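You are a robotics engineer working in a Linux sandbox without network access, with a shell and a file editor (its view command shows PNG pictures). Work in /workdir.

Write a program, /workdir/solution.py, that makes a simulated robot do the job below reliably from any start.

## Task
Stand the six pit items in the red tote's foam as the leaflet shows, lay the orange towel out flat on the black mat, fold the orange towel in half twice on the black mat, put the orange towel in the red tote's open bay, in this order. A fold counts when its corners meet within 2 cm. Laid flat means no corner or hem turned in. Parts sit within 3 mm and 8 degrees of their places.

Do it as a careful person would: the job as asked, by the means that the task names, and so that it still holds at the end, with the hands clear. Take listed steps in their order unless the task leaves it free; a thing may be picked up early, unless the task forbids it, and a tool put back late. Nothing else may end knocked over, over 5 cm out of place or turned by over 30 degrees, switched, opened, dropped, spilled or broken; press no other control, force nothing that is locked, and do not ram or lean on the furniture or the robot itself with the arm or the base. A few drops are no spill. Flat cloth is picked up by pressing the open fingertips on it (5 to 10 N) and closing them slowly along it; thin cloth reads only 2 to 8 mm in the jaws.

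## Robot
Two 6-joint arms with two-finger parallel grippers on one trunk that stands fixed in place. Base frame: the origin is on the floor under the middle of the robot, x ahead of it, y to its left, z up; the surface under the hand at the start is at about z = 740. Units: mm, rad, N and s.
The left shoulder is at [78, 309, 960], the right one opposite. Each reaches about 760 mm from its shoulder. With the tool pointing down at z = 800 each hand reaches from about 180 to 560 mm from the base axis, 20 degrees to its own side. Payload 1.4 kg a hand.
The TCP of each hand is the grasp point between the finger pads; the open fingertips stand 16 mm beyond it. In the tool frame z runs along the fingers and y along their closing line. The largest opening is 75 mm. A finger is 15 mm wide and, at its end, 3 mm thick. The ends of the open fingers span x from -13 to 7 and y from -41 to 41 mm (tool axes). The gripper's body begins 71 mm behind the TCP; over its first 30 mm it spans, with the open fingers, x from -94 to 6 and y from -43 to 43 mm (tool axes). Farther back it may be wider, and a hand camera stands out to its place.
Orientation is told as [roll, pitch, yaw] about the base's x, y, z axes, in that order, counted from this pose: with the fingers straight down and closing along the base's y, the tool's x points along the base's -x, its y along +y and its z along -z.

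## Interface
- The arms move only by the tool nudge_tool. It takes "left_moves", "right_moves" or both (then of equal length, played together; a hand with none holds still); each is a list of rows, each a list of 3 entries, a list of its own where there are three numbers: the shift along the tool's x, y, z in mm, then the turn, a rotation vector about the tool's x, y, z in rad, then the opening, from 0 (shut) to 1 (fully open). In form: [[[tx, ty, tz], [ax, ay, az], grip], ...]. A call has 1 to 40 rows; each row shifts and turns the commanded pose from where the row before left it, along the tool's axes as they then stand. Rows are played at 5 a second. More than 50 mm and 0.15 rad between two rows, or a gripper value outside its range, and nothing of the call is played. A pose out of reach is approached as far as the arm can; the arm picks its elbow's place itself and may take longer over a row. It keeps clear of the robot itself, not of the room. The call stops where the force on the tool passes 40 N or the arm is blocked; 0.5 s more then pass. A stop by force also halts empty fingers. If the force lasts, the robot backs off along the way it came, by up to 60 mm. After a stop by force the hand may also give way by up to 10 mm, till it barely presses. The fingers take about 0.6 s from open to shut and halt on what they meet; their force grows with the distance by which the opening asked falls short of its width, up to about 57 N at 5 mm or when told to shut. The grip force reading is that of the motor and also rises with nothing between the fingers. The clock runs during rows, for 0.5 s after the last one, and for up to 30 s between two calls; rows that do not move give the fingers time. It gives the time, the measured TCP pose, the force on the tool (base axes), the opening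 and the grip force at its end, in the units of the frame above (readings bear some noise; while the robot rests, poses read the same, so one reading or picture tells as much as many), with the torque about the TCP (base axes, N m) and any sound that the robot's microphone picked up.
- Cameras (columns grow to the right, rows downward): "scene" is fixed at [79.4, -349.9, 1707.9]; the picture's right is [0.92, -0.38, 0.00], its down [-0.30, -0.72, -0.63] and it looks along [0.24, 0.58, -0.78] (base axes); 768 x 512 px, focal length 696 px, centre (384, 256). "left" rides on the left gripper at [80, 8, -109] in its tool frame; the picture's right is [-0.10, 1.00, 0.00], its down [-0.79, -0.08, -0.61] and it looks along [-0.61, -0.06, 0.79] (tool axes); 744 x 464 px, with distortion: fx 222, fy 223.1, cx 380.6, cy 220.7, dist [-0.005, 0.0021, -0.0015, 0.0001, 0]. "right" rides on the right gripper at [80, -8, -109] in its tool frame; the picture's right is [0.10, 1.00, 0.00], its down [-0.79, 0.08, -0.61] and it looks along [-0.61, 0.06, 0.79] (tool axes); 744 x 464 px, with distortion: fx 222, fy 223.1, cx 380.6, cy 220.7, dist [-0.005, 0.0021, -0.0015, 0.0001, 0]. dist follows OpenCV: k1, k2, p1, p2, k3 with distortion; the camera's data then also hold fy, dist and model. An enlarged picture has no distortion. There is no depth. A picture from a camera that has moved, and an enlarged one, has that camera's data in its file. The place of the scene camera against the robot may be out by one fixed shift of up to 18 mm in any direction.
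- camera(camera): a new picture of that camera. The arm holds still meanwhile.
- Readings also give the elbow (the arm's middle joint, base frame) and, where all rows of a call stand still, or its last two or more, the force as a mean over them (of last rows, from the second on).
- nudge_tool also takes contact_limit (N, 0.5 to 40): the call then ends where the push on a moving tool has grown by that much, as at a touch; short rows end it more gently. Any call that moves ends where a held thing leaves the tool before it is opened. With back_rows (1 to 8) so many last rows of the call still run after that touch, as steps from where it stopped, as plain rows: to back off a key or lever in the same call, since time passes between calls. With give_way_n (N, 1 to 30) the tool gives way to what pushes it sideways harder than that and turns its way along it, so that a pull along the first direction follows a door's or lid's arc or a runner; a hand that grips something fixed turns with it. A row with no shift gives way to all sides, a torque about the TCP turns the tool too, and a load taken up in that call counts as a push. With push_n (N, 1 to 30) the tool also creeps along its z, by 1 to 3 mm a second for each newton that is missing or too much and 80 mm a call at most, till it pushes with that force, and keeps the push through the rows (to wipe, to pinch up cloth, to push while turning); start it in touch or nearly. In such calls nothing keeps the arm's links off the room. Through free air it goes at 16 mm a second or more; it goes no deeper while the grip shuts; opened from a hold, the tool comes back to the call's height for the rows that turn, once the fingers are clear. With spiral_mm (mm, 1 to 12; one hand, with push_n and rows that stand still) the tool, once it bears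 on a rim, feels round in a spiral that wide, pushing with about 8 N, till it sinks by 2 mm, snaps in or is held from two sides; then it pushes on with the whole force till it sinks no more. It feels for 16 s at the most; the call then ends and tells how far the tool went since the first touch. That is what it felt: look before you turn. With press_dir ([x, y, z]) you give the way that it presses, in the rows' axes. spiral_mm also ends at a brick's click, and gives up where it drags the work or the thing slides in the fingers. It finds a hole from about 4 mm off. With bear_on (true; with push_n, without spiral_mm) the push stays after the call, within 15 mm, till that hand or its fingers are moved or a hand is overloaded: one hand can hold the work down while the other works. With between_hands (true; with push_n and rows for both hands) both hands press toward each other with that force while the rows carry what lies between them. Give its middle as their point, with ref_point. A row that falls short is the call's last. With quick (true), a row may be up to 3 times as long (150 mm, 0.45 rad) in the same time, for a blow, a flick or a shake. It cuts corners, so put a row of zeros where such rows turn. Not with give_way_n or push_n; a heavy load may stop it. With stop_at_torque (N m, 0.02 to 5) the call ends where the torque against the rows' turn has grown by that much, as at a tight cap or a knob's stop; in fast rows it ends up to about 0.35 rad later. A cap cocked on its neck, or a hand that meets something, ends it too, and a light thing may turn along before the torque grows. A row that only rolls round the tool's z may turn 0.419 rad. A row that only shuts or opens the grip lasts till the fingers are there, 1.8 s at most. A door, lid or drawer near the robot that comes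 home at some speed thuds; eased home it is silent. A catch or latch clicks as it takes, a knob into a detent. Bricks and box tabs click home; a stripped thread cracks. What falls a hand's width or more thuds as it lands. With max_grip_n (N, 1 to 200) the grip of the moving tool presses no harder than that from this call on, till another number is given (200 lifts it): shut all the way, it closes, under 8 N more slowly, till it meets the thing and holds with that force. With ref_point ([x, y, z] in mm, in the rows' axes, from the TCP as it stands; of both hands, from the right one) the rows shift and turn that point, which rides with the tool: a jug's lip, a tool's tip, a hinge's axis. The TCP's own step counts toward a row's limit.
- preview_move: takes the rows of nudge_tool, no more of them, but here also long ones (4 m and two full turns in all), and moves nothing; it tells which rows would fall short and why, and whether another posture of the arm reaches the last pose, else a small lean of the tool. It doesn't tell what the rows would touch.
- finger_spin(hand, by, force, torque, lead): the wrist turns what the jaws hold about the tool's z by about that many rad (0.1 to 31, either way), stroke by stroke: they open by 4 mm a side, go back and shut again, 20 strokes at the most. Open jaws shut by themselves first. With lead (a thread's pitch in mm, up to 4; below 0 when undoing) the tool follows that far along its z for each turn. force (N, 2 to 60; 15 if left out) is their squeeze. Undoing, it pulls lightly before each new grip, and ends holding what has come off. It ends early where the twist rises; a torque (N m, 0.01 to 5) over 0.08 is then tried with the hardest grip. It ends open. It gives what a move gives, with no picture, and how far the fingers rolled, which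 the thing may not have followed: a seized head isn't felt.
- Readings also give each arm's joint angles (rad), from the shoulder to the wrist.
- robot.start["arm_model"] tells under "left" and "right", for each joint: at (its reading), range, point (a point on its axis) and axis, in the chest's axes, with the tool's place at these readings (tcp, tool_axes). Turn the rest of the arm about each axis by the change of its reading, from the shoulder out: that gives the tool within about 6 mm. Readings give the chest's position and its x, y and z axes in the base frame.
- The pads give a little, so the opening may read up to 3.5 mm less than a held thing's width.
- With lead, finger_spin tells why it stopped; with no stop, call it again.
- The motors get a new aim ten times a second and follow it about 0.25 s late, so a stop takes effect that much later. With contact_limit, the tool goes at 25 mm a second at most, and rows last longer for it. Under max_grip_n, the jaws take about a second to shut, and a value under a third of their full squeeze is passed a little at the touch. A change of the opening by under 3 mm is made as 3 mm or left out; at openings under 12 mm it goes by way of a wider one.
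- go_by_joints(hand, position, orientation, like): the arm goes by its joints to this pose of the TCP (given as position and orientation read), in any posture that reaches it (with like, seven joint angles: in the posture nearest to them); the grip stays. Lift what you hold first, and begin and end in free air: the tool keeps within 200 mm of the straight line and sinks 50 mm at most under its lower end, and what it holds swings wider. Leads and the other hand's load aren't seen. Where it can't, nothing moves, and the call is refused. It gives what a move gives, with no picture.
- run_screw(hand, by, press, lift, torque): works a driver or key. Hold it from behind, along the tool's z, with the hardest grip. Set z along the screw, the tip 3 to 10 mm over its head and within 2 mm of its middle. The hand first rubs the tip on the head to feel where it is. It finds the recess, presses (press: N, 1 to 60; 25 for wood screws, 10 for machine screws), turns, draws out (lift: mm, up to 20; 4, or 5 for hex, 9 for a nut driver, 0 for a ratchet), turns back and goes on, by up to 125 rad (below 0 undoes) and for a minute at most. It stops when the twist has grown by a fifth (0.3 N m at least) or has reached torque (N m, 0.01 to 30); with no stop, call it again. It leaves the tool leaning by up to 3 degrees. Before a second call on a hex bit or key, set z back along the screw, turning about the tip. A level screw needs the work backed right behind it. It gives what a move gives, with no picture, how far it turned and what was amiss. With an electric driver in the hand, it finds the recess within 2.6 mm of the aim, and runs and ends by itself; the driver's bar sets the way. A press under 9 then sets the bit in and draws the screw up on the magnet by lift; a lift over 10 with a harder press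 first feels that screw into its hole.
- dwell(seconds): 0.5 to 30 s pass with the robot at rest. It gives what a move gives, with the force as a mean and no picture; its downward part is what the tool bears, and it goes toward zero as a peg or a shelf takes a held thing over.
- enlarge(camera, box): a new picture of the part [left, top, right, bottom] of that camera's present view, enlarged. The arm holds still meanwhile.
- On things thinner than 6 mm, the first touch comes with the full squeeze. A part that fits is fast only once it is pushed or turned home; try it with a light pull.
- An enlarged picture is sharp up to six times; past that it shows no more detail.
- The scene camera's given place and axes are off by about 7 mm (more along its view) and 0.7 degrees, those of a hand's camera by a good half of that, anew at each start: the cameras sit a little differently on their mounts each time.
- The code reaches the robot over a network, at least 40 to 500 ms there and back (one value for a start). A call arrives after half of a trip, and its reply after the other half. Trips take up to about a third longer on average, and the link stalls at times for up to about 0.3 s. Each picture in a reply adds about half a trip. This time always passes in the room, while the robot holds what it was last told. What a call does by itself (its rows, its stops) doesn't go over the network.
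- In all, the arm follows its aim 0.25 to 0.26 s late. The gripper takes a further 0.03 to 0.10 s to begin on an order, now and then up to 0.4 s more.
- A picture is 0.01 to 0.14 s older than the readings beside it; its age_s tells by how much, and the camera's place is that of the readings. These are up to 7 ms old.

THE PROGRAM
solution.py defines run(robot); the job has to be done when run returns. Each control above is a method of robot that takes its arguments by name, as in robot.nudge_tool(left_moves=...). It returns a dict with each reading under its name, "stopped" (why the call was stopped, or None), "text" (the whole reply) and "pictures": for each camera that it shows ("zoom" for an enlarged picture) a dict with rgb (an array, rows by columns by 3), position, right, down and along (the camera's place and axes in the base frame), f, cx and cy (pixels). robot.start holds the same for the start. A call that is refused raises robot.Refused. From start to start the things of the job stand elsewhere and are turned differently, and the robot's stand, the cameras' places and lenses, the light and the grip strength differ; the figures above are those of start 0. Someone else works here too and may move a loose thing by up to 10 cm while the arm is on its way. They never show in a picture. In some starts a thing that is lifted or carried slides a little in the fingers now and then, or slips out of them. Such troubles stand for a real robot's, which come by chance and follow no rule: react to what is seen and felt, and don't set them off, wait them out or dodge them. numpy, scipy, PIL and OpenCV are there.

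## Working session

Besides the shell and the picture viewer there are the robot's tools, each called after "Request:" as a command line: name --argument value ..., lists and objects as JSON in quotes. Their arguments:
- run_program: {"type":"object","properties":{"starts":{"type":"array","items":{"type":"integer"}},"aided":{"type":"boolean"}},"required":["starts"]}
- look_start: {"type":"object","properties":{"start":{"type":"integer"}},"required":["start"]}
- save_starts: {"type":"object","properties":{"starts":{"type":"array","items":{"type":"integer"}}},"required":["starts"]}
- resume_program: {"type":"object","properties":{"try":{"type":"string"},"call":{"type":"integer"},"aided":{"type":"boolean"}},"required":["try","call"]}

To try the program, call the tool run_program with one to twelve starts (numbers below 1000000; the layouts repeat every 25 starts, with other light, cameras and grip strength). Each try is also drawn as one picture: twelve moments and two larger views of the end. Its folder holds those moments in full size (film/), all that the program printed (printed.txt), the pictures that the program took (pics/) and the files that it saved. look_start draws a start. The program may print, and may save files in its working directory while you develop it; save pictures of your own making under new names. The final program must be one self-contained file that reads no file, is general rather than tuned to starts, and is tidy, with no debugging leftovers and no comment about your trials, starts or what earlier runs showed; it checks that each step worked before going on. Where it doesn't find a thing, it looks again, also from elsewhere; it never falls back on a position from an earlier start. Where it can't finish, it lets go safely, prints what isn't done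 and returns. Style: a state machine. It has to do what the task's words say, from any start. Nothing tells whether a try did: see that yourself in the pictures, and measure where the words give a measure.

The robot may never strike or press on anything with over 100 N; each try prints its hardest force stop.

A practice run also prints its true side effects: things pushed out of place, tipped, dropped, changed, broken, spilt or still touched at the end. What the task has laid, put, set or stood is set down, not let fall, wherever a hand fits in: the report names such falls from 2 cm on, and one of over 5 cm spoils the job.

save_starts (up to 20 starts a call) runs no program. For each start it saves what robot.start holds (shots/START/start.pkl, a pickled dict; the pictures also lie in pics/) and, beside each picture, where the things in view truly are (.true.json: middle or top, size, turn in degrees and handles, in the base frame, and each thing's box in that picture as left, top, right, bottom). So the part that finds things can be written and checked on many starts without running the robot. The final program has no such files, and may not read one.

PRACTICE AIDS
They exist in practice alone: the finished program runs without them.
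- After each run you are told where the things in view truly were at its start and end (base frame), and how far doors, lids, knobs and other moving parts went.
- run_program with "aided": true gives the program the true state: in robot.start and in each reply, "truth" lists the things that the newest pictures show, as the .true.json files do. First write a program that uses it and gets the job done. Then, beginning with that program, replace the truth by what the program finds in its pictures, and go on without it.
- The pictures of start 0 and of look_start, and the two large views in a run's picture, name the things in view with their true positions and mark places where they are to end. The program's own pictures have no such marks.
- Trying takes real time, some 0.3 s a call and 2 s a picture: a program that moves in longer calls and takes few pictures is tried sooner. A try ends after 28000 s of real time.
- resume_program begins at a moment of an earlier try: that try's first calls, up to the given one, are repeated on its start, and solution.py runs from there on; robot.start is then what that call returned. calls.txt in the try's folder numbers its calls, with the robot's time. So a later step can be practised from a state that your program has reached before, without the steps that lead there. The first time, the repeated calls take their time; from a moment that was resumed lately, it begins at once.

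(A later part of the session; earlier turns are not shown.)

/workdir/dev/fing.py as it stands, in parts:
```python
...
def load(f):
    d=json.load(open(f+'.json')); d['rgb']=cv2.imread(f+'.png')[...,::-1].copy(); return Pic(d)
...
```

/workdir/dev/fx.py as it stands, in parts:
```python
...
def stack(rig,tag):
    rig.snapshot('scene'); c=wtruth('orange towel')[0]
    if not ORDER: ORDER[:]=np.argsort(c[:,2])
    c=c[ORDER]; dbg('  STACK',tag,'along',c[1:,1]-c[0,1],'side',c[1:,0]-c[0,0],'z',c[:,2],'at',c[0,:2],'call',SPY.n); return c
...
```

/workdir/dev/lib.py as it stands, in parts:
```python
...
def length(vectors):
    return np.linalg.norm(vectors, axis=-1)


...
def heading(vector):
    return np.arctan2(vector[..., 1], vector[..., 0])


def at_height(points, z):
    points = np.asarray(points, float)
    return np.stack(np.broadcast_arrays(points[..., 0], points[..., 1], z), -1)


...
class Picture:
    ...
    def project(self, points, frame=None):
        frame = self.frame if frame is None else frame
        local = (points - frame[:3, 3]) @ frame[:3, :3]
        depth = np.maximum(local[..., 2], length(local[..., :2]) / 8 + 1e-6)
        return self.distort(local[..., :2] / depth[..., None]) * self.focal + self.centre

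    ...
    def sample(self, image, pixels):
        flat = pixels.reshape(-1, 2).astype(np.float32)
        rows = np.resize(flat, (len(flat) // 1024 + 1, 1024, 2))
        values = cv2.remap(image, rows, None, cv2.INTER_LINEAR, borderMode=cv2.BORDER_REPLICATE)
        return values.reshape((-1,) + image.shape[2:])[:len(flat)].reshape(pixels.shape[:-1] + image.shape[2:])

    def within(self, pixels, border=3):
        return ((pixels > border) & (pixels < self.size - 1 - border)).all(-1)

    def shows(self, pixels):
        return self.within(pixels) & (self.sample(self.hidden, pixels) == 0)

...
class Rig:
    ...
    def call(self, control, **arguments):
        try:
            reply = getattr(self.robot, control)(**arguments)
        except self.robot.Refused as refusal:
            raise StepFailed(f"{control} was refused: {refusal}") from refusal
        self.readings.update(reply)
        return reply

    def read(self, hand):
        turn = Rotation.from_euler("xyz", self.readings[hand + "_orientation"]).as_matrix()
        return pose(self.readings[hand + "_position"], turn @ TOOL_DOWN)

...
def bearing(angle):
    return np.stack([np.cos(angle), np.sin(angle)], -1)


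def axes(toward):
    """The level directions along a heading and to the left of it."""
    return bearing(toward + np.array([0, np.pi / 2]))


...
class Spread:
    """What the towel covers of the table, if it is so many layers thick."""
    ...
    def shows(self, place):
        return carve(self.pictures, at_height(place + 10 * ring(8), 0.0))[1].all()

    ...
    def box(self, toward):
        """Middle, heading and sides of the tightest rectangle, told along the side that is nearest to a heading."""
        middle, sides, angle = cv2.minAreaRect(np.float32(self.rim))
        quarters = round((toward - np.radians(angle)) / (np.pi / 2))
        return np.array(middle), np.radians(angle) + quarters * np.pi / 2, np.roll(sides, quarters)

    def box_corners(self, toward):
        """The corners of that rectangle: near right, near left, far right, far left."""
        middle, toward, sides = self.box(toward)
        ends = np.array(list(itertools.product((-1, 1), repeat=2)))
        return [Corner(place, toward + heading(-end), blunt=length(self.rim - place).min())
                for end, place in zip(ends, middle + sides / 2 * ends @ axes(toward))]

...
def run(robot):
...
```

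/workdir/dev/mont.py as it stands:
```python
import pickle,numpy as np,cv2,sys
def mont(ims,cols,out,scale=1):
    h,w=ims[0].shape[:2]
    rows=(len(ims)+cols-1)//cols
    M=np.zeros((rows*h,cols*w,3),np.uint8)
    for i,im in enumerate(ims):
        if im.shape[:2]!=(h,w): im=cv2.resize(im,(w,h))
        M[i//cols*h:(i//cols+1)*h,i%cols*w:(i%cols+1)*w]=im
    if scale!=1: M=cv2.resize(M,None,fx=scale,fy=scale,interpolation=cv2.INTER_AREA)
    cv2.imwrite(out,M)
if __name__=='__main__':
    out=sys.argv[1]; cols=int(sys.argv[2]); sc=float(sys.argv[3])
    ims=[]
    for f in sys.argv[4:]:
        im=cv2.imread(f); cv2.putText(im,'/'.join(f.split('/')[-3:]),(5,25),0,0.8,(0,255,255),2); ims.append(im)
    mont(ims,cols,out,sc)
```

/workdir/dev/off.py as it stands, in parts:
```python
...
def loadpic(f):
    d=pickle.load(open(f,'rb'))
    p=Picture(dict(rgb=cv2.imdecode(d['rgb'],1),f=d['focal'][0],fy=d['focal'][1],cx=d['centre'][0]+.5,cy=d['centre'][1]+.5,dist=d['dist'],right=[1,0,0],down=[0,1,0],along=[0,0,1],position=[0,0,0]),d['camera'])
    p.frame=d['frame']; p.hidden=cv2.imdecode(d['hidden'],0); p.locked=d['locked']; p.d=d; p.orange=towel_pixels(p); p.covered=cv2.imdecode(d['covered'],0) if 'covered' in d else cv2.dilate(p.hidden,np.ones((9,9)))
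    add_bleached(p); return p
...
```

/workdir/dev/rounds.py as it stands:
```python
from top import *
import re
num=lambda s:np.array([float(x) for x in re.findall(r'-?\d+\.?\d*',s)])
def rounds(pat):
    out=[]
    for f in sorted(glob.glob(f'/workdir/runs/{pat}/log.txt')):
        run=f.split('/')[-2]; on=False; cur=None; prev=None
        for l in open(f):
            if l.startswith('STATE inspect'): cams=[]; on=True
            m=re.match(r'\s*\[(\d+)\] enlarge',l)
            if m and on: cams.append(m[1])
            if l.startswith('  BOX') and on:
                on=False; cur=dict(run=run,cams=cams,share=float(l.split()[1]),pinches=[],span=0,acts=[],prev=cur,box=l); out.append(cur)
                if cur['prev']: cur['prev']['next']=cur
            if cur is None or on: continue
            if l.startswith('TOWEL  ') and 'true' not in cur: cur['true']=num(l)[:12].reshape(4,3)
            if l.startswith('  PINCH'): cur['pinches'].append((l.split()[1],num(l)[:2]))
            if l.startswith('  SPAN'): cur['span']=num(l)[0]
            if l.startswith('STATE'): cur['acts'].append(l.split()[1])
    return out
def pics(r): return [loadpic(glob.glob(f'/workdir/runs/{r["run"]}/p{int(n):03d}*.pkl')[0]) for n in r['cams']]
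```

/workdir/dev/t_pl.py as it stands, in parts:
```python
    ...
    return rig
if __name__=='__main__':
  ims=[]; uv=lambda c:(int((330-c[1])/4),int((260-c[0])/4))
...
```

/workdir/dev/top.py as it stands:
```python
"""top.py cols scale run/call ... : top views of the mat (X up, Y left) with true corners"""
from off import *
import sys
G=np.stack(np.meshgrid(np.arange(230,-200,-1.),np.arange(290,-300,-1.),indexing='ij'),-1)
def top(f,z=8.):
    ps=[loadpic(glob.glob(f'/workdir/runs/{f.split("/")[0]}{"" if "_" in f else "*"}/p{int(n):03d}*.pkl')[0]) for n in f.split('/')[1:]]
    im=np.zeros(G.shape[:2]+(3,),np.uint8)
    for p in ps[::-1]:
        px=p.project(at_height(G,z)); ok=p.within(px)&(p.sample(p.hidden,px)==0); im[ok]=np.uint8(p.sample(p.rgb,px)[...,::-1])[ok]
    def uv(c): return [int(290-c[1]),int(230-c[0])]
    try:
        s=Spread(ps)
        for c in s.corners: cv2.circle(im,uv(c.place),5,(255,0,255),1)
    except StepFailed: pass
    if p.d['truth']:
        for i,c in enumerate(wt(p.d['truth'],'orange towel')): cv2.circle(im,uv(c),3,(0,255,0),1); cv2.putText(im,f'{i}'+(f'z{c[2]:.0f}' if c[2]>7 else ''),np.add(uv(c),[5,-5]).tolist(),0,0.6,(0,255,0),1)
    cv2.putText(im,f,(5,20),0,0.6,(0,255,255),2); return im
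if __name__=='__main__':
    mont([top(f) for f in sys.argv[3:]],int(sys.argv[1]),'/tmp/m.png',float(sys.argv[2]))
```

View /tmp/m.png

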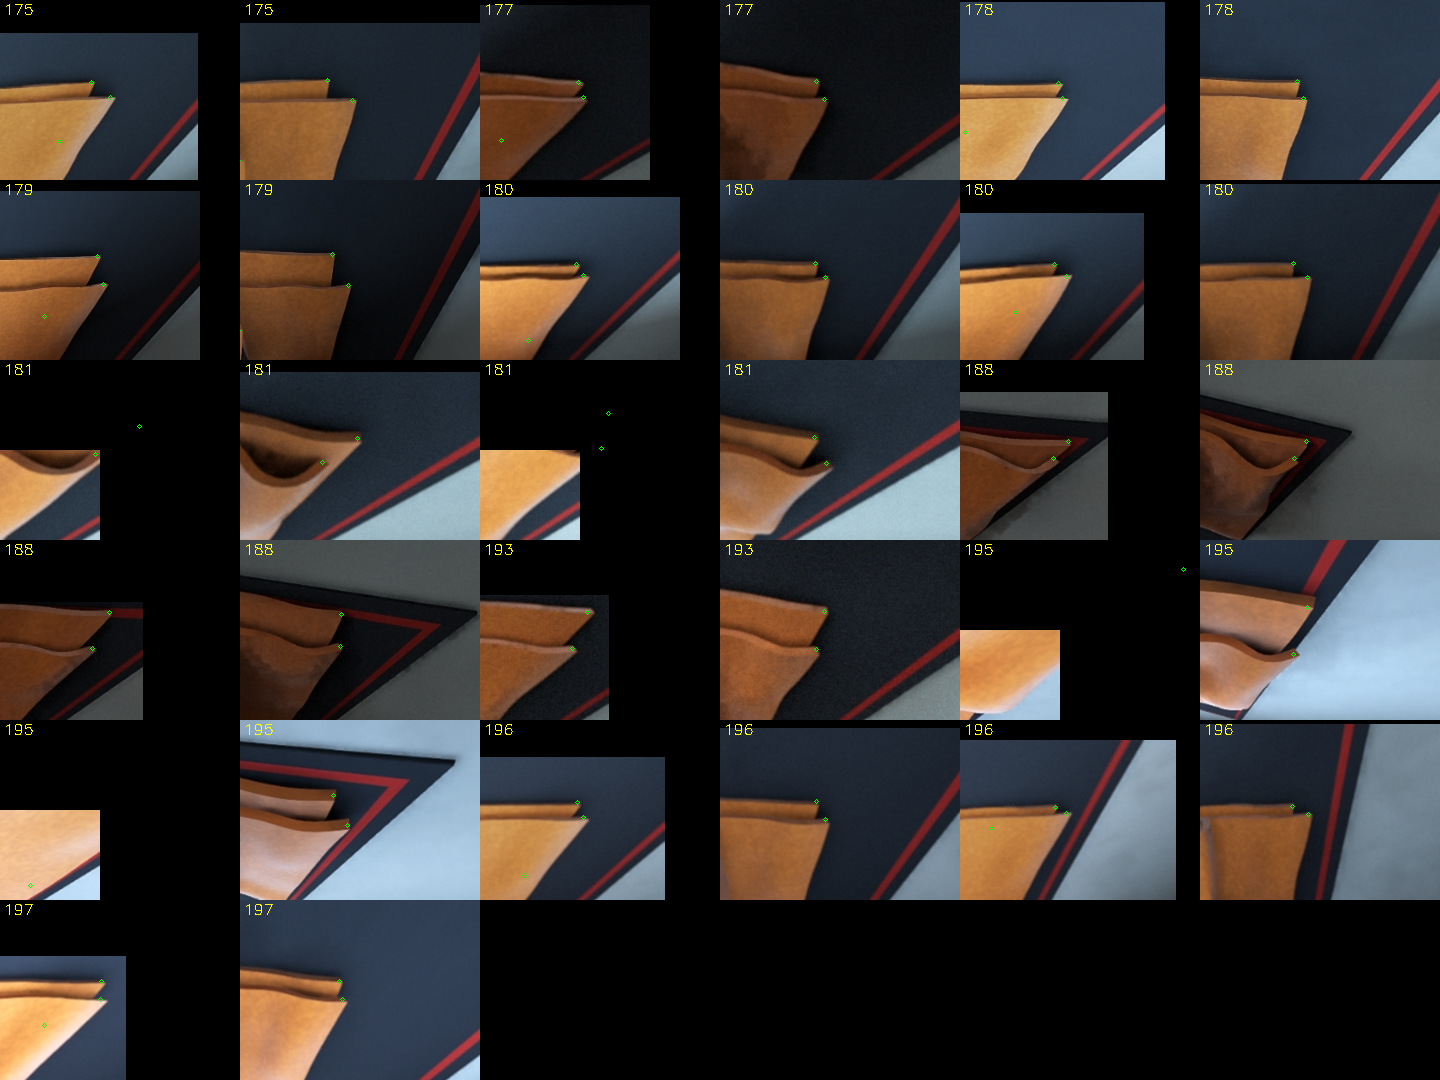

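```bash
cd /workdir/dev; cat > t_top0.py <<'E'
from rounds import *
def fn(f,n): return glob.glob(f[:-7]+f'p{int(n):03d}_*')[0]
cases=[]
for f in sorted(glob.glob('/workdir/runs/08[4-9]*/log.txt')+glob.glob('/workdir/runs/09*/log.txt')):
    L=open(f).read(); run=f.split('/')[-2]; tag=run[1:3]+'/'+run[9:]
    for m in re.finditer(r'\nSTATE (carry_over|take_end|check_folds|check_bay)   call[^\n]*(.*?)(?=\nSTATE|\Z)',L,re.S):
        st,b=m[1],m[2]; cams=re.findall(r'\[(\d+)\] camera',b); en=re.findall(r'\[(\d+)\] enlarge',b)
        if st=='carry_over' and len(cams)>2: cases.append(('land',tag,[fn(f,cams[2])],2))
        if st=='take_end' and cams: cases.append(('end',tag,[fn(f,cams[0])],2))
        if st[:5]=='check' and en and 'GAP' in b:
            for k in (('f1L','f1R') if 'pairs' in b else ('f2',) if st=='check_folds' else ('bay',)): cases.append((k,tag,[fn(f,n) for n in en],2 if 'pairs' in b else 4))
out=[]
for k,tag,fs,layers in cases:
    ps=[loadpic(x) for x in fs]; T=wt(ps[-1].d['truth'],'orange towel'); o=np.argsort(T[:,1])
    if k=='land': C=T[np.argsort(T[:,2])[:2]]
    else: C=T if layers==4 else T[o[2:]] if k=='f1L' else T[o[:2]]
    try: s=Spread(ps,layers)
    except StepFailed: continue
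    to=s.box(np.pi/2)[1] if k not in('land','end') else to
    out.append(dict(k=k,tag=tag,fs=fs,layers=layers,C=C[np.argsort(C[:,2])],to=to,rim=s.rim,box=[c.place for c in s.box_corners(to)]))
pickle.dump(out,open('top.pkl','wb')); print(len(out))
E
time python3 t_top0.py
cat > t_top.py <<'E'
from rounds import *
from scipy.ndimage import gaussian_gradient_magnitude as ggm
STEP=0.5; N=np.arange(-25,85,STEP); PATCH=np.stack(np.meshgrid(N,N,indexing='ij'),-1)
def top_corner(p,place,inward,z,thr=4.,half=37,ln=42,sig=1.4,tol=6):
    places=place+PATCH@axes(inward-np.pi/4); px=p.project(at_height(places,z))
    sh=np.log(p.sample(p.rgb,px)+8); sl=length(np.stack([ggm(sh[...,i],sig) for i in range(3)],-1))
    org=p.sample(p.orange,px)>.5; shown=p.within(px)&(org|(p.sample(p.covered,px)==0))
    e=np.float32(shown&((sl>thr*np.median(sl[org&shown]))|~org))
    W=PATCH[50:50+int(ln/STEP),50:50+int(ln/STEP)]; wedge=np.float32((length(W)<ln)&(abs(heading(W)-np.pi/4)<np.radians(half)))
    cost=cv2.filter2D(e,-1,wedge,anchor=(0,0),borderType=cv2.BORDER_CONSTANT)*STEP**2*tol/6+PATCH.sum(-1)
    i=np.unravel_index(cost.argmin(),cost.shape)
    return places[i]-2.5*bearing(inward),e,px,shown,i
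if __name__=='__main__':
  ims=[]
  for c in pickle.load(open('top.pkl','rb')):
    if c['k'] not in sys.argv[1:]: continue
    ps=[loadpic(x) for x in c['fs']]; right=c['k'] in('end','f1R'); inward=c['to']-(np.pi/4 if right else 3*np.pi/4); A=axes(inward-np.pi/4); C=c['C']
    place=(C[:,:2]@A.T).min(0)@A; z=6.*c['layers']-1
    p=max(ps,key=lambda p:p.shows(p.project(at_height(place+PATCH[30:120:9,30:120:9]@A,z))).mean()+1e-3*ps.index(p))
    try: q,e,px,shown,i=top_corner(p,place,inward,z)
    except Exception as x: print(x); continue
    im=np.ascontiguousarray(np.uint8(p.sample(p.rgb,px))[...,::-1]); im[~shown]=60; im[(e>0)&(p.sample(p.orange,px)>.5),0]=230
    for j,t in enumerate(C):
        cam=p.frame[:3,3]; t2=cam+(t+[0,0,2]-cam)*(z-cam[2])/(t[2]+2-cam[2]); cv2.circle(im,np.int32((((t2[:2]-place)@A.T)+25)/STEP)[::-1].tolist(),3,(0,255,0) if j==len(C)-1 else (255,255,255),1)
    cv2.drawMarker(im,np.int32((((q-place)@A.T)+25)/STEP)[::-1].tolist(),(0,0,255),0,9); cv2.putText(im,c['tag'],(3,14),0,0.5,(0,255,255),1); ims.append(im[20:190,20:190]); cv2.putText(ims[-1],c['tag'],(3,14),0,0.45,(0,255,255),1)
  mont(ims[-60:],10,'/tmp/m.png',1.0)
E
time python3 t_top.py f2 bay
```

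```text
271
real	1m30.917s
user	1m56.306s
sys	0m7.606s

real	0m11.380s
user	0m21.217s
sys	0m0.406s
```

View /tmp/m.png

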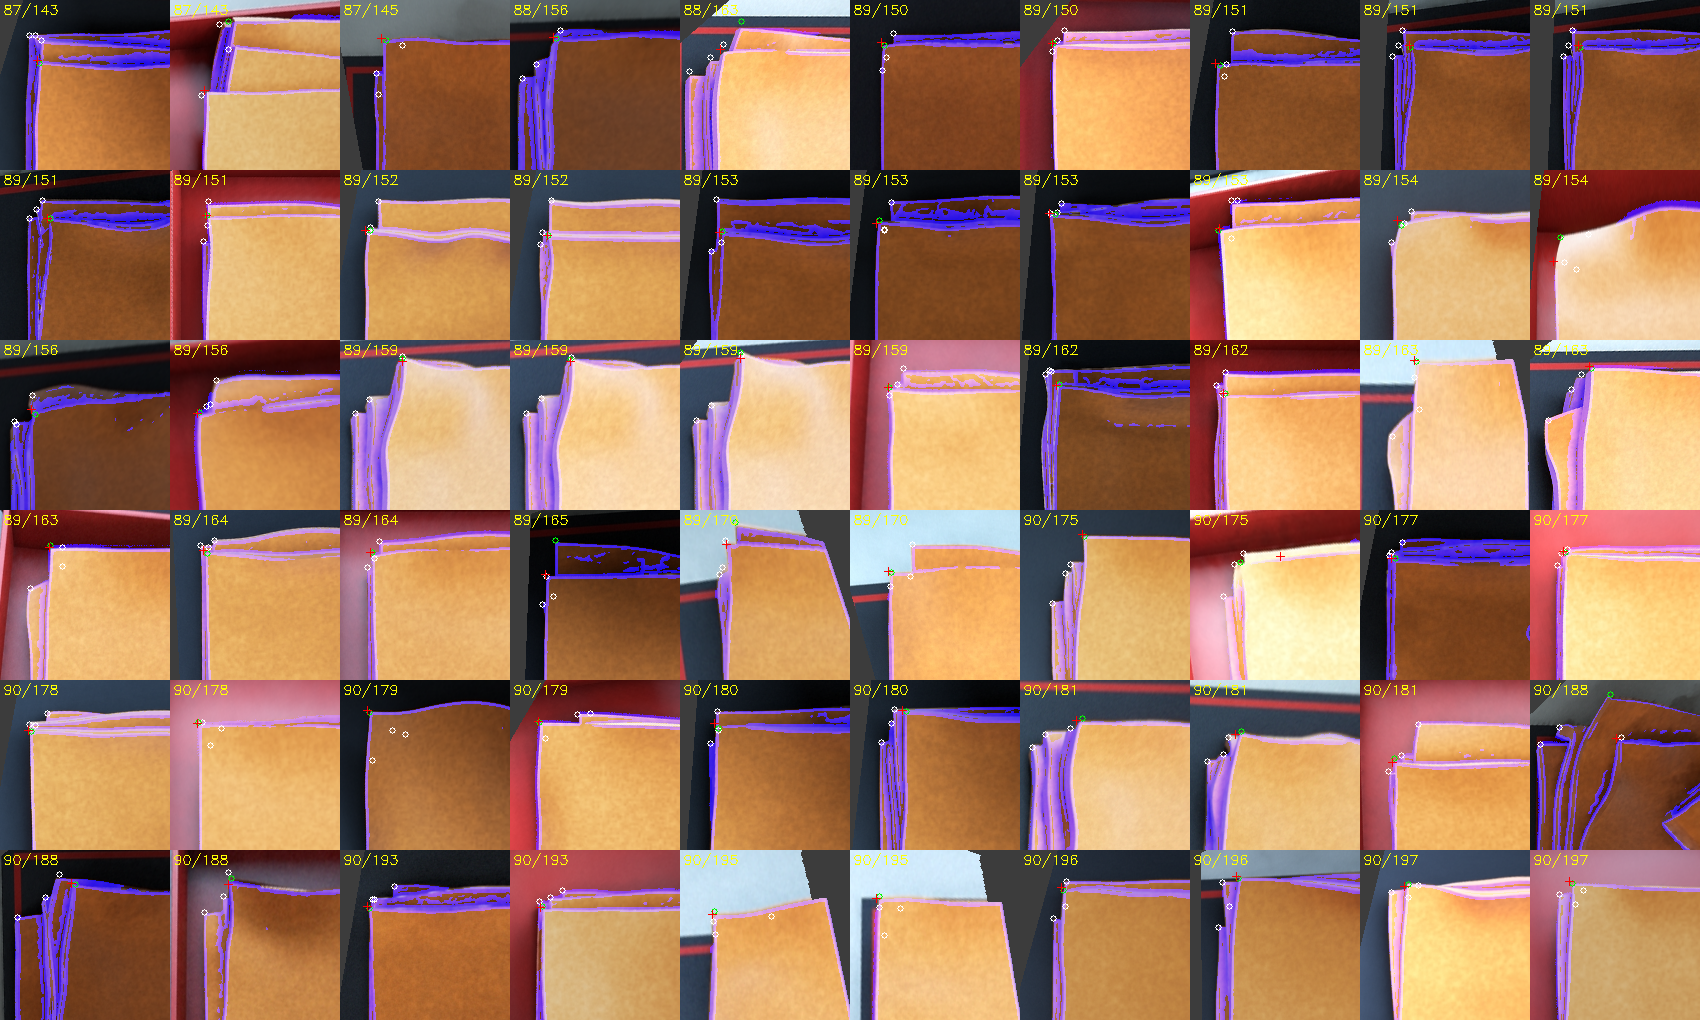

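```bash
cd /workdir/dev; python3 t_top.py land; cp /tmp/m.png /tmp/m1.png; python3 t_top.py end; cp /tmp/m.png /tmp/m2.png; python3 t_top.py f1L f1R; python3 - <<'E'
import cv2,numpy as np
a,b,c=[cv2.imread(f'/tmp/{n}.png') for n in('m1','m2','m')]
cv2.imwrite('/tmp/m.png',cv2.resize(np.vstack([a[-510:],b[-510:],c[-680:]]),None,fx=.85,fy=.85,interpolation=cv2.INTER_AREA))
E
```

```text
(no output)
```

View /tmp/m.png

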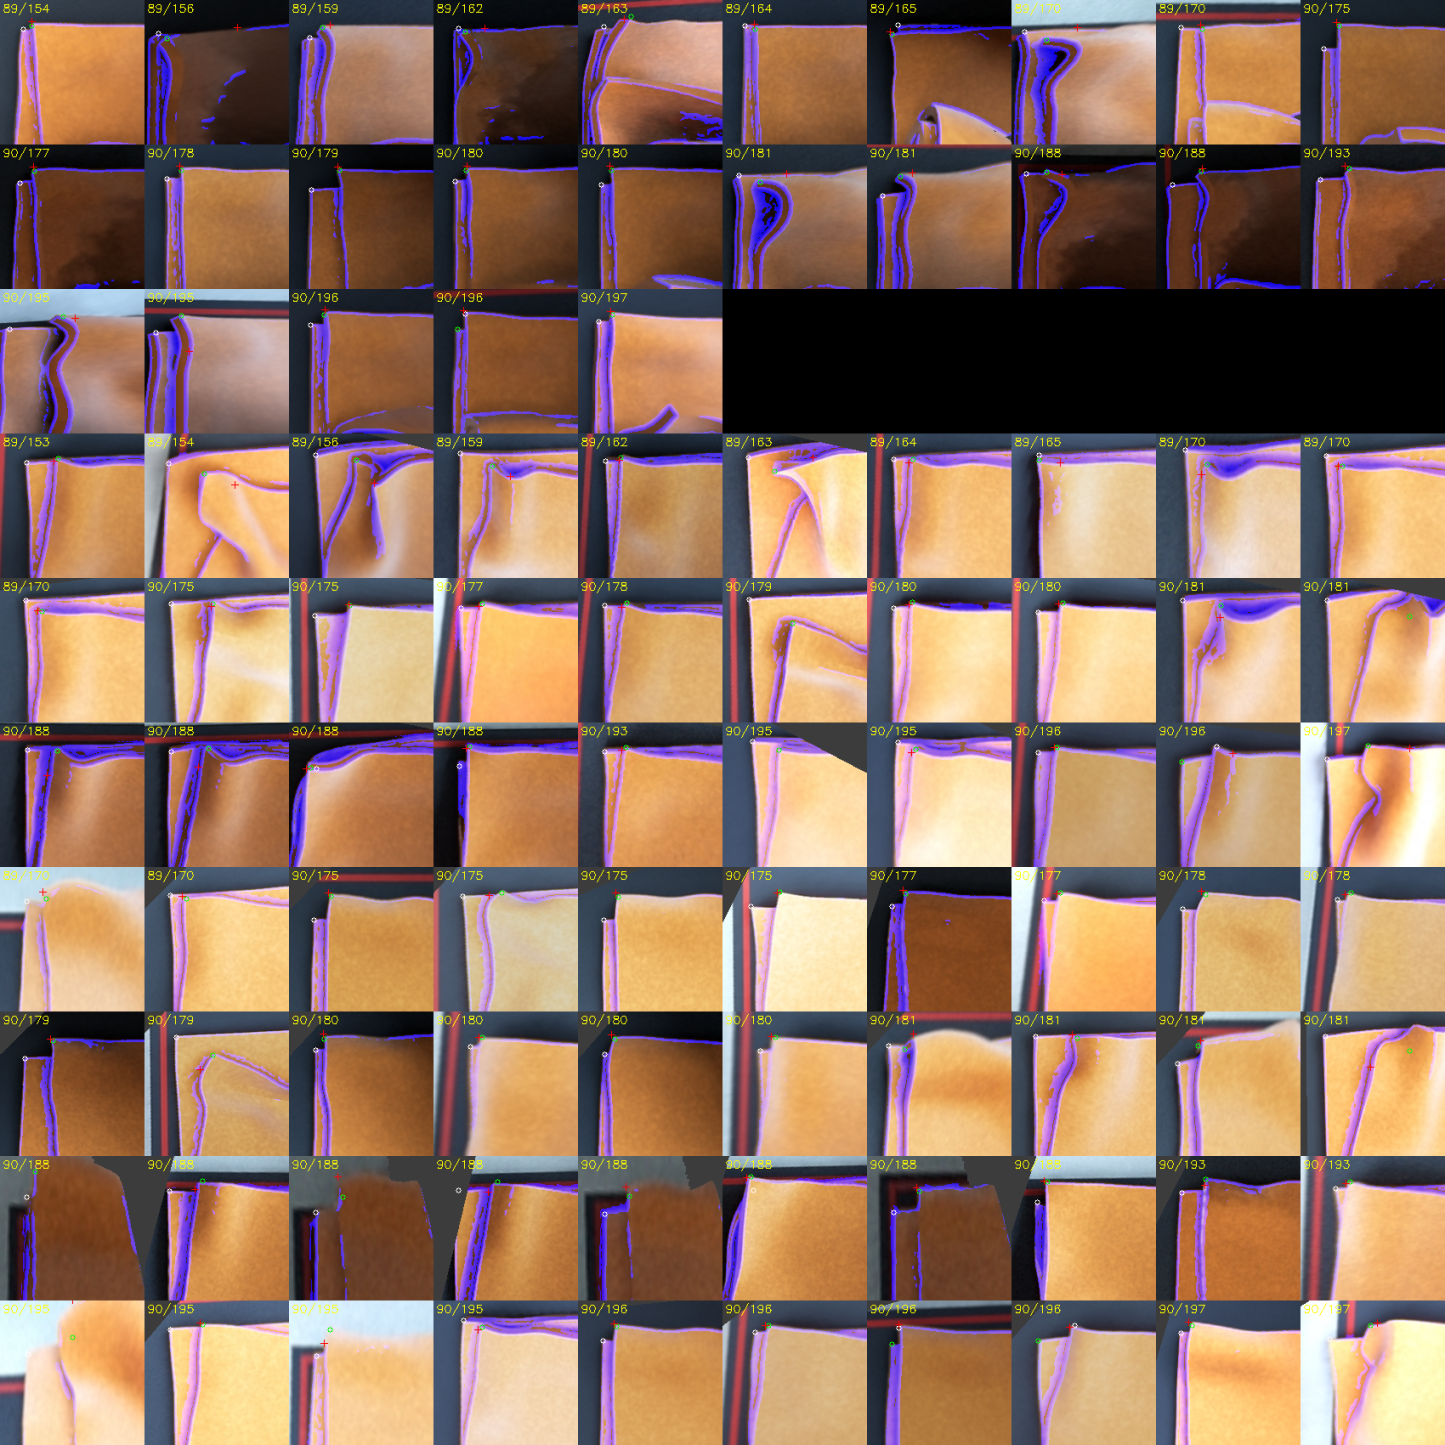

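```bash
cd /workdir/dev; cat > t_top2.py <<'E'
from t_top import *
out=[]
for c in pickle.load(open('top.pkl','rb')):
    ps=[loadpic(x) for x in c['fs']]; right=c['k'] in('end','f1R'); inward=c['to']-(np.pi/4 if right else 3*np.pi/4); A=axes(inward-np.pi/4); C=c['C']
    place=(C[:,:2]@A.T).min(0)@A; z=6.*c['layers']-1-2*(c['layers']==2)
    p=max(ps,key=lambda p:p.shows(p.project(at_height(place+PATCH[30:120:9,30:120:9]@A,z))).mean()+1e-3*ps.index(p))
    c['top']=top_corner(p,place,inward,z)[0]; c['top2']=top_corner(p,place,inward,z,half=30,ln=36,tol=3)[0]; c['cam']=p.frame[:3,3]; c['z']=z; c['inward']=inward; c['place']=place
    G=place+PATCH[:130,:130]@A; c['sil']=G[cv2.erode(np.uint8(p.sample(p.orange,p.project(at_height(G,4.)))>.5),np.ones((3,3)))>0]
    out.append(c)
pickle.dump(out,open('top2.pkl','wb'))
E
time python3 t_top2.py 2>&1 | tail -3
cat > t_top3.py <<'E'
from off import *
cs=pickle.load(open('top2.pkl','rb'))
def sup(pts,c,a=.42):
    near=pts[length(pts-c['place'])<50]; return near[(near@bearing(c['inward']+np.array([-a,a])).T).argmin(0)]
mid=lambda P,A:((P@A.T).min(0)+(P@A.T).max(0))/2
dia=lambda P:length(P[:,None,:2]-P[:,:2]).max()
if __name__=='__main__':
  for k in('land','end','f1L','f1R'):
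    R={}
    for c in cs:
        if c['k']!=k or len(c['sil'])==0 or length(c['rim']-c['place']).min()>40: continue
        A=axes(c['to']-np.pi/2); t=mid(c['C'][:,:2],A)
        for n,P in dict(rim=sup(c['rim'],c),sil=sup(c['sil'],c),rimtop=np.vstack([sup(c['rim'],c),c['top']]),siltop=np.vstack([sup(c['sil'],c),c['top']]),siltop2=np.vstack([sup(c['sil'],c),c['top2']]),rimtop2=np.vstack([sup(c['rim'],c),c['top2']])).items(): R.setdefault(n,[]).append([*(mid(P,A)-t),dia(P)-dia(c['C'])])
    for n,v in R.items(): v=np.array(v); m=np.median(v,0); print(k,n.ljust(8),len(v),'median',m.round(1),'p68',np.percentile(abs(v-m),68,axis=0).round(1),'p93',np.percentile(abs(v-m),93,axis=0).round(1))
E
python3 t_top3.py
```

```text
land rim      44 median [ 1.9 -0.4  1.2] p68 [2.  1.1 4.3] p93 [ 5.3  2.9 11.5]
land sil      44 median [1.3 0.4 2.2] p68 [1.2 1.2 6. ] p93 [ 6.5  2.7 11.5]
land rimtop   44 median [2.4 0.4 3.4] p68 [1.8 0.8 2.1] p93 [7.4 1.7 8.1]
land siltop   44 median [1.5 0.7 4.2] p68 [1.2 0.8 4.7] p93 [ 6.7  2.2 11. ]
land siltop2  44 median [1.4 1.  3.6] p68 [1.4 0.7 4.7] p93 [5.5 1.9 9.3]
land rimtop2  44 median [2.2 0.6 3.1] p68 [2.  0.9 2.3] p93 [6.  1.8 6.7]
end rim      50 median [  2.6  -5.6 -13.3] p68 [1.9 3.1 6.6] p93 [ 3.6  5.6 13.1]
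end sil      50 median [  1.7  -6.9 -12.9] p68 [2.1 3.7 6.9] p93 [ 3.8  6.5 13.4]
end rimtop   50 median [ 2.5 -0.5 -2. ] p68 [1.9 2.1 4. ] p93 [10.5 11.9 24.3]
end siltop   50 median [ 2.1 -1.  -0.9] p68 [1.8 2.1 3.6] p93 [10.1 11.4 25. ]
end siltop2  50 median [ 1.5 -1.5 -2. ] p68 [1.5 1.4 2.8] p93 [ 4.5  9.9 19.7]
end rimtop2  50 median [ 1.9 -1.  -2.5] p68 [1.5 1.5 3.7] p93 [ 5.4  9.7 19.7]
f1L rim      50 median [ 0.8 -1.2  1.4] p68 [1.1 2.5 4.1] p93 [ 2.5  5.8 11. ]
f1L sil      50 median [0.5 1.5 1.8] p68 [1.2 2.6 3.7] p93 [ 3.4  8.4 12.2]
f1L rimtop   50 median [ 0.8 -0.7  3.1] p68 [1.2 1.8 3.6] p93 [3.  4.3 8.2]
f1L siltop   50 median [0.5 1.6 2.1] p68 [1.4 1.8 3.4] p93 [3.6 7.5 8. ]
f1L siltop2  50 median [0.1 2.6 2.6] p68 [2.8 2.8 6. ] p93 [12.7 10.6 29.9]
f1L rimtop2  50 median [0.4 0.1 3.6] p68 [1.6 3.3 5.7] p93 [13.  11.8 31.2]
f1R rim      50 median [  1.9   0.1 -11.6] p68 [1.7 6.6 8.7] p93 [ 5.7 10.6 14.3]
f1R sil      50 median [  0.7  -7.8 -11.2] p68 [2.2 5.3 8.4] p93 [ 6.2 25.  14.8]
f1R rimtop   50 median [ 0.9  0.7 -4.1] p68 [1.5 3.2 7. ] p93 [10.3 12.9 36.9]
f1R siltop   50 median [ 0.6 -2.5 -1.3] p68 [2.  2.5 5. ] p93 [15.8 30.6 17.3]
f1R siltop2  50 median [-0.  -3.6 -1.8] p68 [1.8 3.5 5.5] p93 [15.3 30.1 16. ]
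f1R rimtop2  50 median [ 0.4 -0.2 -4.2] p68 [1.3 3.5 8.1] p93 [12.9 15.9 35.5]
real	0m38.845s
user	1m7.646s
sys	0m1.065s
```

```bash
cd /workdir/dev; cat > t_top4.py <<'E'
from t_top3 import *
rows=[]; last=None
for c in cs:
    if c['k']=='land': land=c
    if c['k']=='end': end=c
    if c['k'] not in('f2','bay') or (c['k']=='f2' and last is land): continue
    if c['k']=='f2': last=land
    S=sup(c['rim'],c); Lw=sup(land['rim'],land); sl=(c['cam'][:2]-c['place'])/c['cam'][2]
    e=[dia(np.vstack([S,c['top']])),dia(np.vstack([Lw,c['top']])),dia(np.vstack([S,Lw,c['top']])),dia(np.vstack([S,Lw,c['top'],land['top2']]))]
    C=c['C']; A=axes(c['to']-np.pi/2); I=lambda P:''.join('(%d,%d)'%tuple(np.round((p[:2]-C[0,:2])@A.T)) for p in P)
    rows.append((c['k'],dia(C),'%-7s %-3s gap %2.0f est %s hem %.0f slant(%4.1f,%4.1f) z%d true %s top %s rim %s low %s'%(c['tag'],c['k'],dia(C),' '.join('%2.0f'%x for x in (e if c['k']=='f2' else e[:1])),length(c['box'][1]-c['box'][3]),*sl,C[-1,2],I(C[1:]),I([c['top']]),I(S),I([*Lw,land['top2']]) if c['k']=='f2' else '')))
for r in sorted(rows): print(r[2])
E
python3 t_top4.py
```

```text
Traceback (most recent call last):
  File "/workdir/dev/t_top4.py", line 8, in <module>
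    S=sup(c['rim'],c); Lw=sup(land['rim'],land); sl=(c['cam'][:2]-c['place'])/c['cam'][2]
                          ~~~^^^^^^^^^^^^^^^^^^
  File "/workdir/dev/t_top3.py", line 4, in sup
    near=pts[length(pts-c['place'])<50]; return near[(near@bearing(c['inward']+np.array([-a,a])).T).argmin(0)]
                                                     ~~~~~~~~~~~~~~~~~~~~~~~~~~~~~~~~~~~~~~~~~~~~~~~~~~~~~^^^
ValueError: attempt to get argmin of an empty sequence
```

```bash
cd /workdir/dev; sed -i "s/near=pts\[length(pts-c\['place'\])<50\]/d=length(pts-c['place']); near=pts[d<d.min()+45]/" t_top3.py; python3 t_top4.py
```

```text
84/100  bay gap  8 est 20 hem 197 slant( 0.7,-1.5) z25 true (3,6)(6,6)(3,1) top (13,9) rim (8,4)(1,-8) low 
89/164  bay gap  9 est 12 hem 201 slant(-0.1,-0.8) z23 true (3,0)(5,1)(1,-7) top (0,-5) rim (8,1)(1,-9) low 
84/113  bay gap  9 est  3 hem 201 slant( 0.2,-0.8) z25 true (2,6)(5,8)(2,2) top (1,6) rim (2,5)(1,3) low 
90/177  bay gap  9 est  7 hem 195 slant(-0.1,-0.4) z28 true (5,7)(1,1)(2,-2) top (2,1) rim (6,3)(1,-2) low 
89/151  bay gap 11 est  6 hem 203 slant( 0.1,-0.7) z24 true (3,5)(4,10)(4,0) top (3,2) rim (6,8)(4,7) low 
84/102  bay gap 11 est 13 hem 203 slant( 0.0,-0.8) z27 true (1,6)(6,9)(4,-1) top (5,8) rim (7,8)(1,-4) low 
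89/150  bay gap 13 est  9 hem 201 slant( 0.1,-0.0) z22 true (3,6)(7,11)(2,4) top (1,4) rim (8,9)(2,3) low 
90/197  bay gap 14 est 19 hem 197 slant(-0.0,-0.4) z22 true (4,6)(-9,1)(-3,4) top (-4,5) rim (10,4)(-7,-6) low 
89/162  bay gap 14 est 11 hem 200 slant(-0.2,-0.5) z25 true (-4,2)(-1,4)(-2,-10) top (-2,-8) rim (0,3)(-1,2) low 
87/126  bay gap 14 est 12 hem 205 slant( 0.0,-0.8) z27 true (1,2)(-2,3)(-4,-11) top (-6,-6) rim (-1,5)(-2,4) low 
89/159  bay gap 14 est 14 hem 196 slant( 0.3,-0.4) z28 true (5,5)(12,7)(7,-5) top (4,-2) rim (13,7)(4,-3) low 
84/114  bay gap 15 est 91 hem 204 slant( 0.0,-1.0) z24 true (-2,3)(-2,3)(-8,-10) top (-35,-80) rim (12,-3)(11,-3) low 
90/178  bay gap 15 est  5 hem 198 slant( 0.1,-0.7) z27 true (6,6)(-3,1)(-4,-5) top (-5,-1) rim (-1,0)(-5,-3) low 
90/188  bay gap 17 est 19 hem 201 slant( 0.1,-0.8) z30 true (11,4)(15,2)(16,-3) top (14,1) rim (15,-3)(4,-14) low 
84/121  bay gap 19 est 16 hem 204 slant(-0.2,-0.6) z24 true (2,-3)(6,11)(-1,-7) top (19,-3) rim (11,11)(7,7) low 
90/175  bay gap 21 est 34 hem 168 slant(-0.0,-0.7) z24 true (6,16)(11,17)(10,4) top (30,9) rim (15,6)(3,-11) low 
90/193  bay gap 21 est  7 hem 199 slant(-0.2,-0.5) z27 true (11,3)(3,-4)(-3,-13) top (-3,-11) rim (3,-7)(1,-9) low 
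89/153  bay gap 21 est 18 hem 202 slant(-0.1,-1.0) z25 true (5,2)(2,-3)(-4,-17) top (-5,-12) rim (3,1)(-5,-15) low 
89/156  bay gap 22 est 28 hem 205 slant( 0.2,-0.5) z22 true (5,10)(0,-4)(0,-11) top (-2,-11) rim (17,9)(-2,-12) low 
89/163  bay gap 23 est 26 hem 202 slant( 0.1,-0.8) z25 true (-17,-15)(-1,1)(-7,-6) top (-7,-3) rim (-6,-4)(-18,-27) low 
84/112  bay gap 23 est 13 hem 199 slant(-0.1,-0.5) z26 true (5,3)(1,-16)(0,-20) top (0,-18) rim (5,-6)(2,-10) low 
89/154  bay gap 25 est 51 hem 205 slant( 0.3,-1.4) z21 true (8,12)(-3,-11)(-3,-7) top (-7,-19) rim (36,8)(-5,-24) low 
90/179  bay gap 28 est  2 hem 203 slant(-0.1,-0.1) z19 true (23,13)(16,11)(-4,6) top (-5,7) rim (-2,7)(-4,5) low 
90/181  bay gap 33 est 26 hem 210 slant( 0.3,-0.4) z28 true (9,17)(-2,-15)(2,-11) top (0,-10) rim (14,11)(1,-10) low 
87/143  bay gap 35 est 37 hem 208 slant(-0.2,-0.6) z30 true (9,34)(13,21)(12,32) top (2,4) rim (17,37)(13,32) low 
84/100  f2  gap  8 est  4 12 12 12 hem 198 slant( 0.0,-0.8) z25 true (5,6)(5,6)(3,5) top (3,9) rim (5,6)(4,5) low (8,5)(1,-3)(3,7)
89/162  f2  gap  8 est  6  5  6 13 hem 194 slant(-0.2,-0.0) z26 true (-4,-2)(-4,0)(0,-7) top (-1,-7) rim (-1,-1)(-1,-2) low (3,-4)(1,-6)(10,-2)
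89/164  f2  gap  8 est  2  4  4  6 hem 198 slant( 0.0,-0.1) z23 true (4,-2)(7,0)(4,-7) top (2,-5) rim (2,-3)(1,-4) low (2,-1)(1,-3)(4,0)
84/114  f2  gap  9 est  8  7  8  8 hem 200 slant( 0.1,-0.4) z23 true (-3,3)(-2,7)(-5,-1) top (-6,1) rim (0,5)(-5,-2) low (1,-1)(-1,-2)(-4,1)
89/153  f2  gap  9 est  9  5  9  9 hem 197 slant( 0.0,-0.1) z26 true (2,4)(-3,-3)(0,-4) top (-3,-3) rim (3,2)(-3,-5) low (2,-3)(0,-5)(0,0)
87/126  f2  gap  9 est  7  5  9  9 hem 195 slant(-0.0,-0.1) z26 true (1,3)(-1,8)(0,-1) top (-1,0) rim (1,7)(0,6) low (3,0)(1,-2)(3,3)
89/151  f2  gap 10 est  7  9 11 11 hem 197 slant( 0.0,-0.4) z23 true (3,5)(6,8)(10,-2) top (10,0) rim (8,7)(7,6) low (8,5)(1,-1)(3,7)
90/177  f2  gap 10 est 11 15 15 15 hem 198 slant(-0.0,-0.1) z29 true (7,6)(1,0)(3,-3) top (1,-3) rim (7,6)(0,-2) low (12,7)(0,-2)(3,9)
84/102  f2  gap 11 est 10  1 10 10 hem 201 slant( 0.0,-0.4) z27 true (-1,5)(6,9)(6,0) top (4,1) rim (7,7)(1,-1) low (4,1)(4,0)(0,3)
84/113  f2  gap 11 est 13 10 13 13 hem 201 slant(-0.3,-0.6) z25 true (1,6)(5,10)(5,4) top (4,7) rim (8,7)(1,-3) low (9,5)(1,-1)(4,7)
87/138  f2  gap 13 est  3 13 14 14 hem 190 slant(-0.4,-0.6) z26 true (5,8)(0,0)(-1,-4) top (1,1) rim (1,-1)(0,-3) low (11,6)(1,-1)(2,9)
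88/156  f2  gap 13 est 20  9 20 20 hem 202 slant(-0.5,-0.9) z24 true (6,5)(10,8)(6,1) top (7,4) rim (11,7)(1,-11) low (4,2)(0,-2)(3,6)
90/181  f2  gap 14 est 17  8 17 29 hem 191 slant(-0.4,-0.9) z30 true (5,3)(8,-9)(10,-9) top (13,-2) rim (16,-3)(2,-12) low (6,-1)(5,-1)(27,2)
89/150  f2  gap 14 est  9  9 13 13 hem 201 slant( 0.1,-0.4) z21 true (2,5)(6,13)(2,5) top (1,7) rim (9,9)(2,3) low (7,4)(0,-2)(1,6)
89/153  f2  gap 14 est 14  6 14 14 hem 205 slant( 0.0,-0.2) z25 true (0,-1)(4,13)(-2,2) top (-4,1) rim (4,11)(-3,0) low (2,-1)(1,-2)(0,1)
88/163  f2  gap 14 est 24  7 24 24 hem 204 slant(-0.6,-0.7) z26 true (8,4)(4,-3)(12,8) top (5,-2) rim (15,8)(0,-10) low (5,0)(0,-4)(7,6)
90/178  f2  gap 14 est 15 19 19 19 hem 196 slant(-0.0,-0.1) z28 true (7,6)(-3,-1)(-3,-5) top (-4,-4) rim (8,5)(-2,-2) low (12,6)(1,-1)(6,8)
89/159  f2  gap 15 est 25 18 25 25 hem 203 slant(-0.5,-0.9) z33 true (7,7)(12,8)(8,0) top (16,12) rim (16,13)(3,-8) low (5,4)(2,1)(10,8)
90/197  f2  gap 15 est 11 12 20 20 hem 196 slant( 0.1,-0.2) z22 true (5,6)(-9,1)(0,3) top (-2,2) rim (1,4)(-9,-1) low (11,3)(1,-2)(5,5)
89/152  f2  gap 16 est 18  5 18 18 hem 203 slant( 0.0,-0.1) z30 true (0,-3)(4,13)(0,-3) top (-3,-3) rim (6,12)(-1,-4) low (2,-1)(2,-2)(1,0)
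90/180  f2  gap 16 est  6 14 19 19 hem 203 slant( 0.0,-0.1) z20 true (4,7)(4,16)(4,7) top (2,9) rim (5,14)(4,14) low (10,5)(2,-5)(4,6)
90/180  f2  gap 18 est 21 19 21 21 hem 197 slant( 0.0,-0.2) z27 true (5,10)(7,14)(13,12) top (11,14) rim (9,14)(0,-4) low (9,9)(1,-2)(4,12)
87/143  f2  gap 18 est 12  4 12 13 hem 193 slant(-0.0,-0.1) z23 true (3,-1)(6,-5)(5,-17) top (4,-15) rim (1,-3)(0,-4) low (0,-12)(0,-13)(10,-13)
89/170  f2  gap 18 est 19  7 25 25 hem 210 slant( 0.2,-1.0) z20 true (13,1)(16,8)(6,-7) top (4,-8) rim (18,4)(6,-11) low (1,-12)(0,-13)(9,-7)
89/170  f2  gap 19 est 24 11 24 25 hem 201 slant( 0.1,-1.0) z37 true (3,-2)(11,-15)(16,-8) top (8,-2) rim (17,4)(6,-18) low (1,-9)(0,-10)(24,-2)
90/195  f2  gap 19 est  4 20 21 21 hem 194 slant( 0.1,-1.0) z29 true (9,11)(0,-4)(1,-6) top (-2,1) rim (1,0)(-1,-3) low (18,7)(1,-2)(12,11)
90/188  f2  gap 19 est 26 21 26 26 hem 198 slant(-0.4,-0.6) z28 true (13,8)(13,7)(19,1) top (21,6) rim (16,9)(1,-11) low (2,1)(0,0)(13,11)
90/196  f2  gap 20 est  6 24 24 24 hem 204 slant(-0.1,-0.4) z24 true (5,11)(1,18)(9,17) top (8,20) rim (5,17)(3,16) low (8,9)(2,-4)(3,11)
90/196  f2  gap 20 est  3 17 20 20 hem 203 slant( 0.1,-0.1) z28 true (7,6)(8,18)(7,12) top (6,15) rim (8,17)(8,16) low (11,6)(2,-2)(6,9)
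90/193  f2  gap 20 est 18  7 18 21 hem 198 slant( 0.1,-0.3) z28 true (12,6)(2,-4)(0,-10) top (-2,-8) rim (13,2)(1,-6) low (3,-2)(1,-3)(13,7)
90/179  f2  gap 21 est  3 24 24 24 hem 201 slant( 0.0,-0.8) z20 true (17,12)(10,8)(-2,11) top (-3,11) rim (0,10)(-2,8) low (21,11)(1,-1)(14,14)
89/154  f2  gap 21 est  7 14 18 18 hem 191 slant( 0.1,-0.4) z15 true (4,4)(-6,-14)(-1,-6) top (-3,-6) rim (4,-7)(-2,-11) low (8,3)(0,-2)(3,5)
89/156  f2  gap 21 est 13  6 13 13 hem 203 slant(-0.6,-1.0) z20 true (-1,-7)(6,8)(2,-13) top (-1,-12) rim (8,-2)(0,-7) low (1,-6)(0,-7)(-4,-4)
87/145  f2  gap 22 est 18 14 18 18 hem 199 slant( 0.2,-1.0) z26 true (1,4)(15,16)(9,5) top (6,11) rim (10,9)(3,-6) low (3,4)(1,-2)(0,6)
84/112  f2  gap 22 est 19 19 19 19 hem 202 slant( 0.0,-0.2) z29 true (7,4)(3,-14)(3,-18) top (1,-17) rim (9,1)(1,-6) low (16,-5)(5,-13)(11,-2)
89/151  f2  gap 22 est 20  7 20 20 hem 206 slant( 0.1,-0.2) z19 true (-1,-7)(4,15)(-2,-3) top (-4,-2) rim (5,13)(-3,-5) low (2,-1)(1,-3)(1,-4)
89/152  f2  gap 22 est 17  3 17 19 hem 205 slant( 0.0,-0.1) z27 true (-2,-7)(4,15)(3,-3) top (2,-3) rim (5,14)(4,13) low (4,-1)(3,-3)(0,-4)
89/163  f2  gap 23 est 40 12 43 48 hem 208 slant( 0.1,-1.4) z25 true (-14,-18)(-2,-1)(-1,-2) top (-2,5) rim (1,3)(-14,-33) low (9,3)(5,-2)(14,6)
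84/121  f2  gap 23 est 18  5 18 23 hem 205 slant( 0.0,-0.2) z24 true (2,-10)(6,13)(0,-4) top (-1,-3) rim (7,12)(0,-5) low (3,-1)(2,-3)(3,-11)
89/153  f2  gap 25 est 16  9 26 26 hem 209 slant( 0.1,-0.1) z27 true (-5,-5)(-2,20)(1,4) top (-1,4) rim (0,20)(-2,18) low (1,0)(-2,-5)(-7,-2)
90/175  f2  gap 26 est 37 29 37 37 hem 200 slant( 0.0,-0.7) z23 true (7,15)(10,15)(17,20) top (16,23) rim (18,20)(3,-12) low (11,15)(0,-2)(6,17)
90/181  f2  gap 26 est 15 21 29 29 hem 194 slant(-0.3,-0.8) z32 true (11,13)(1,-11)(6,-7) top (8,1) rim (11,1)(2,-12) low (24,7)(5,-3)(18,12)
89/165  f2  gap 29 est 16 12 28 28 hem 209 slant( 0.0,-0.4) z21 true (-6,-5)(-2,5)(2,22) top (-3,5) rim (3,20)(3,19) low (2,-1)(-3,-7)(-6,-3)
90/188  f2  gap 29 est 28 28 28 28 hem 203 slant(-0.5,-0.8) z39 true (6,3)(23,-18)(12,-5) top (28,-11) rim (24,9)(0,-6) low (7,0)(1,-3)(17,-1)
90/195  f2  gap 34 est  4 83 83 91 hem 202 slant( 0.1,-1.0) z25 true (30,9)(1,-9)(3,-10) top (1,-8) rim (4,-10)(2,-11) low (32,-85)(31,-86)(33,6)
```

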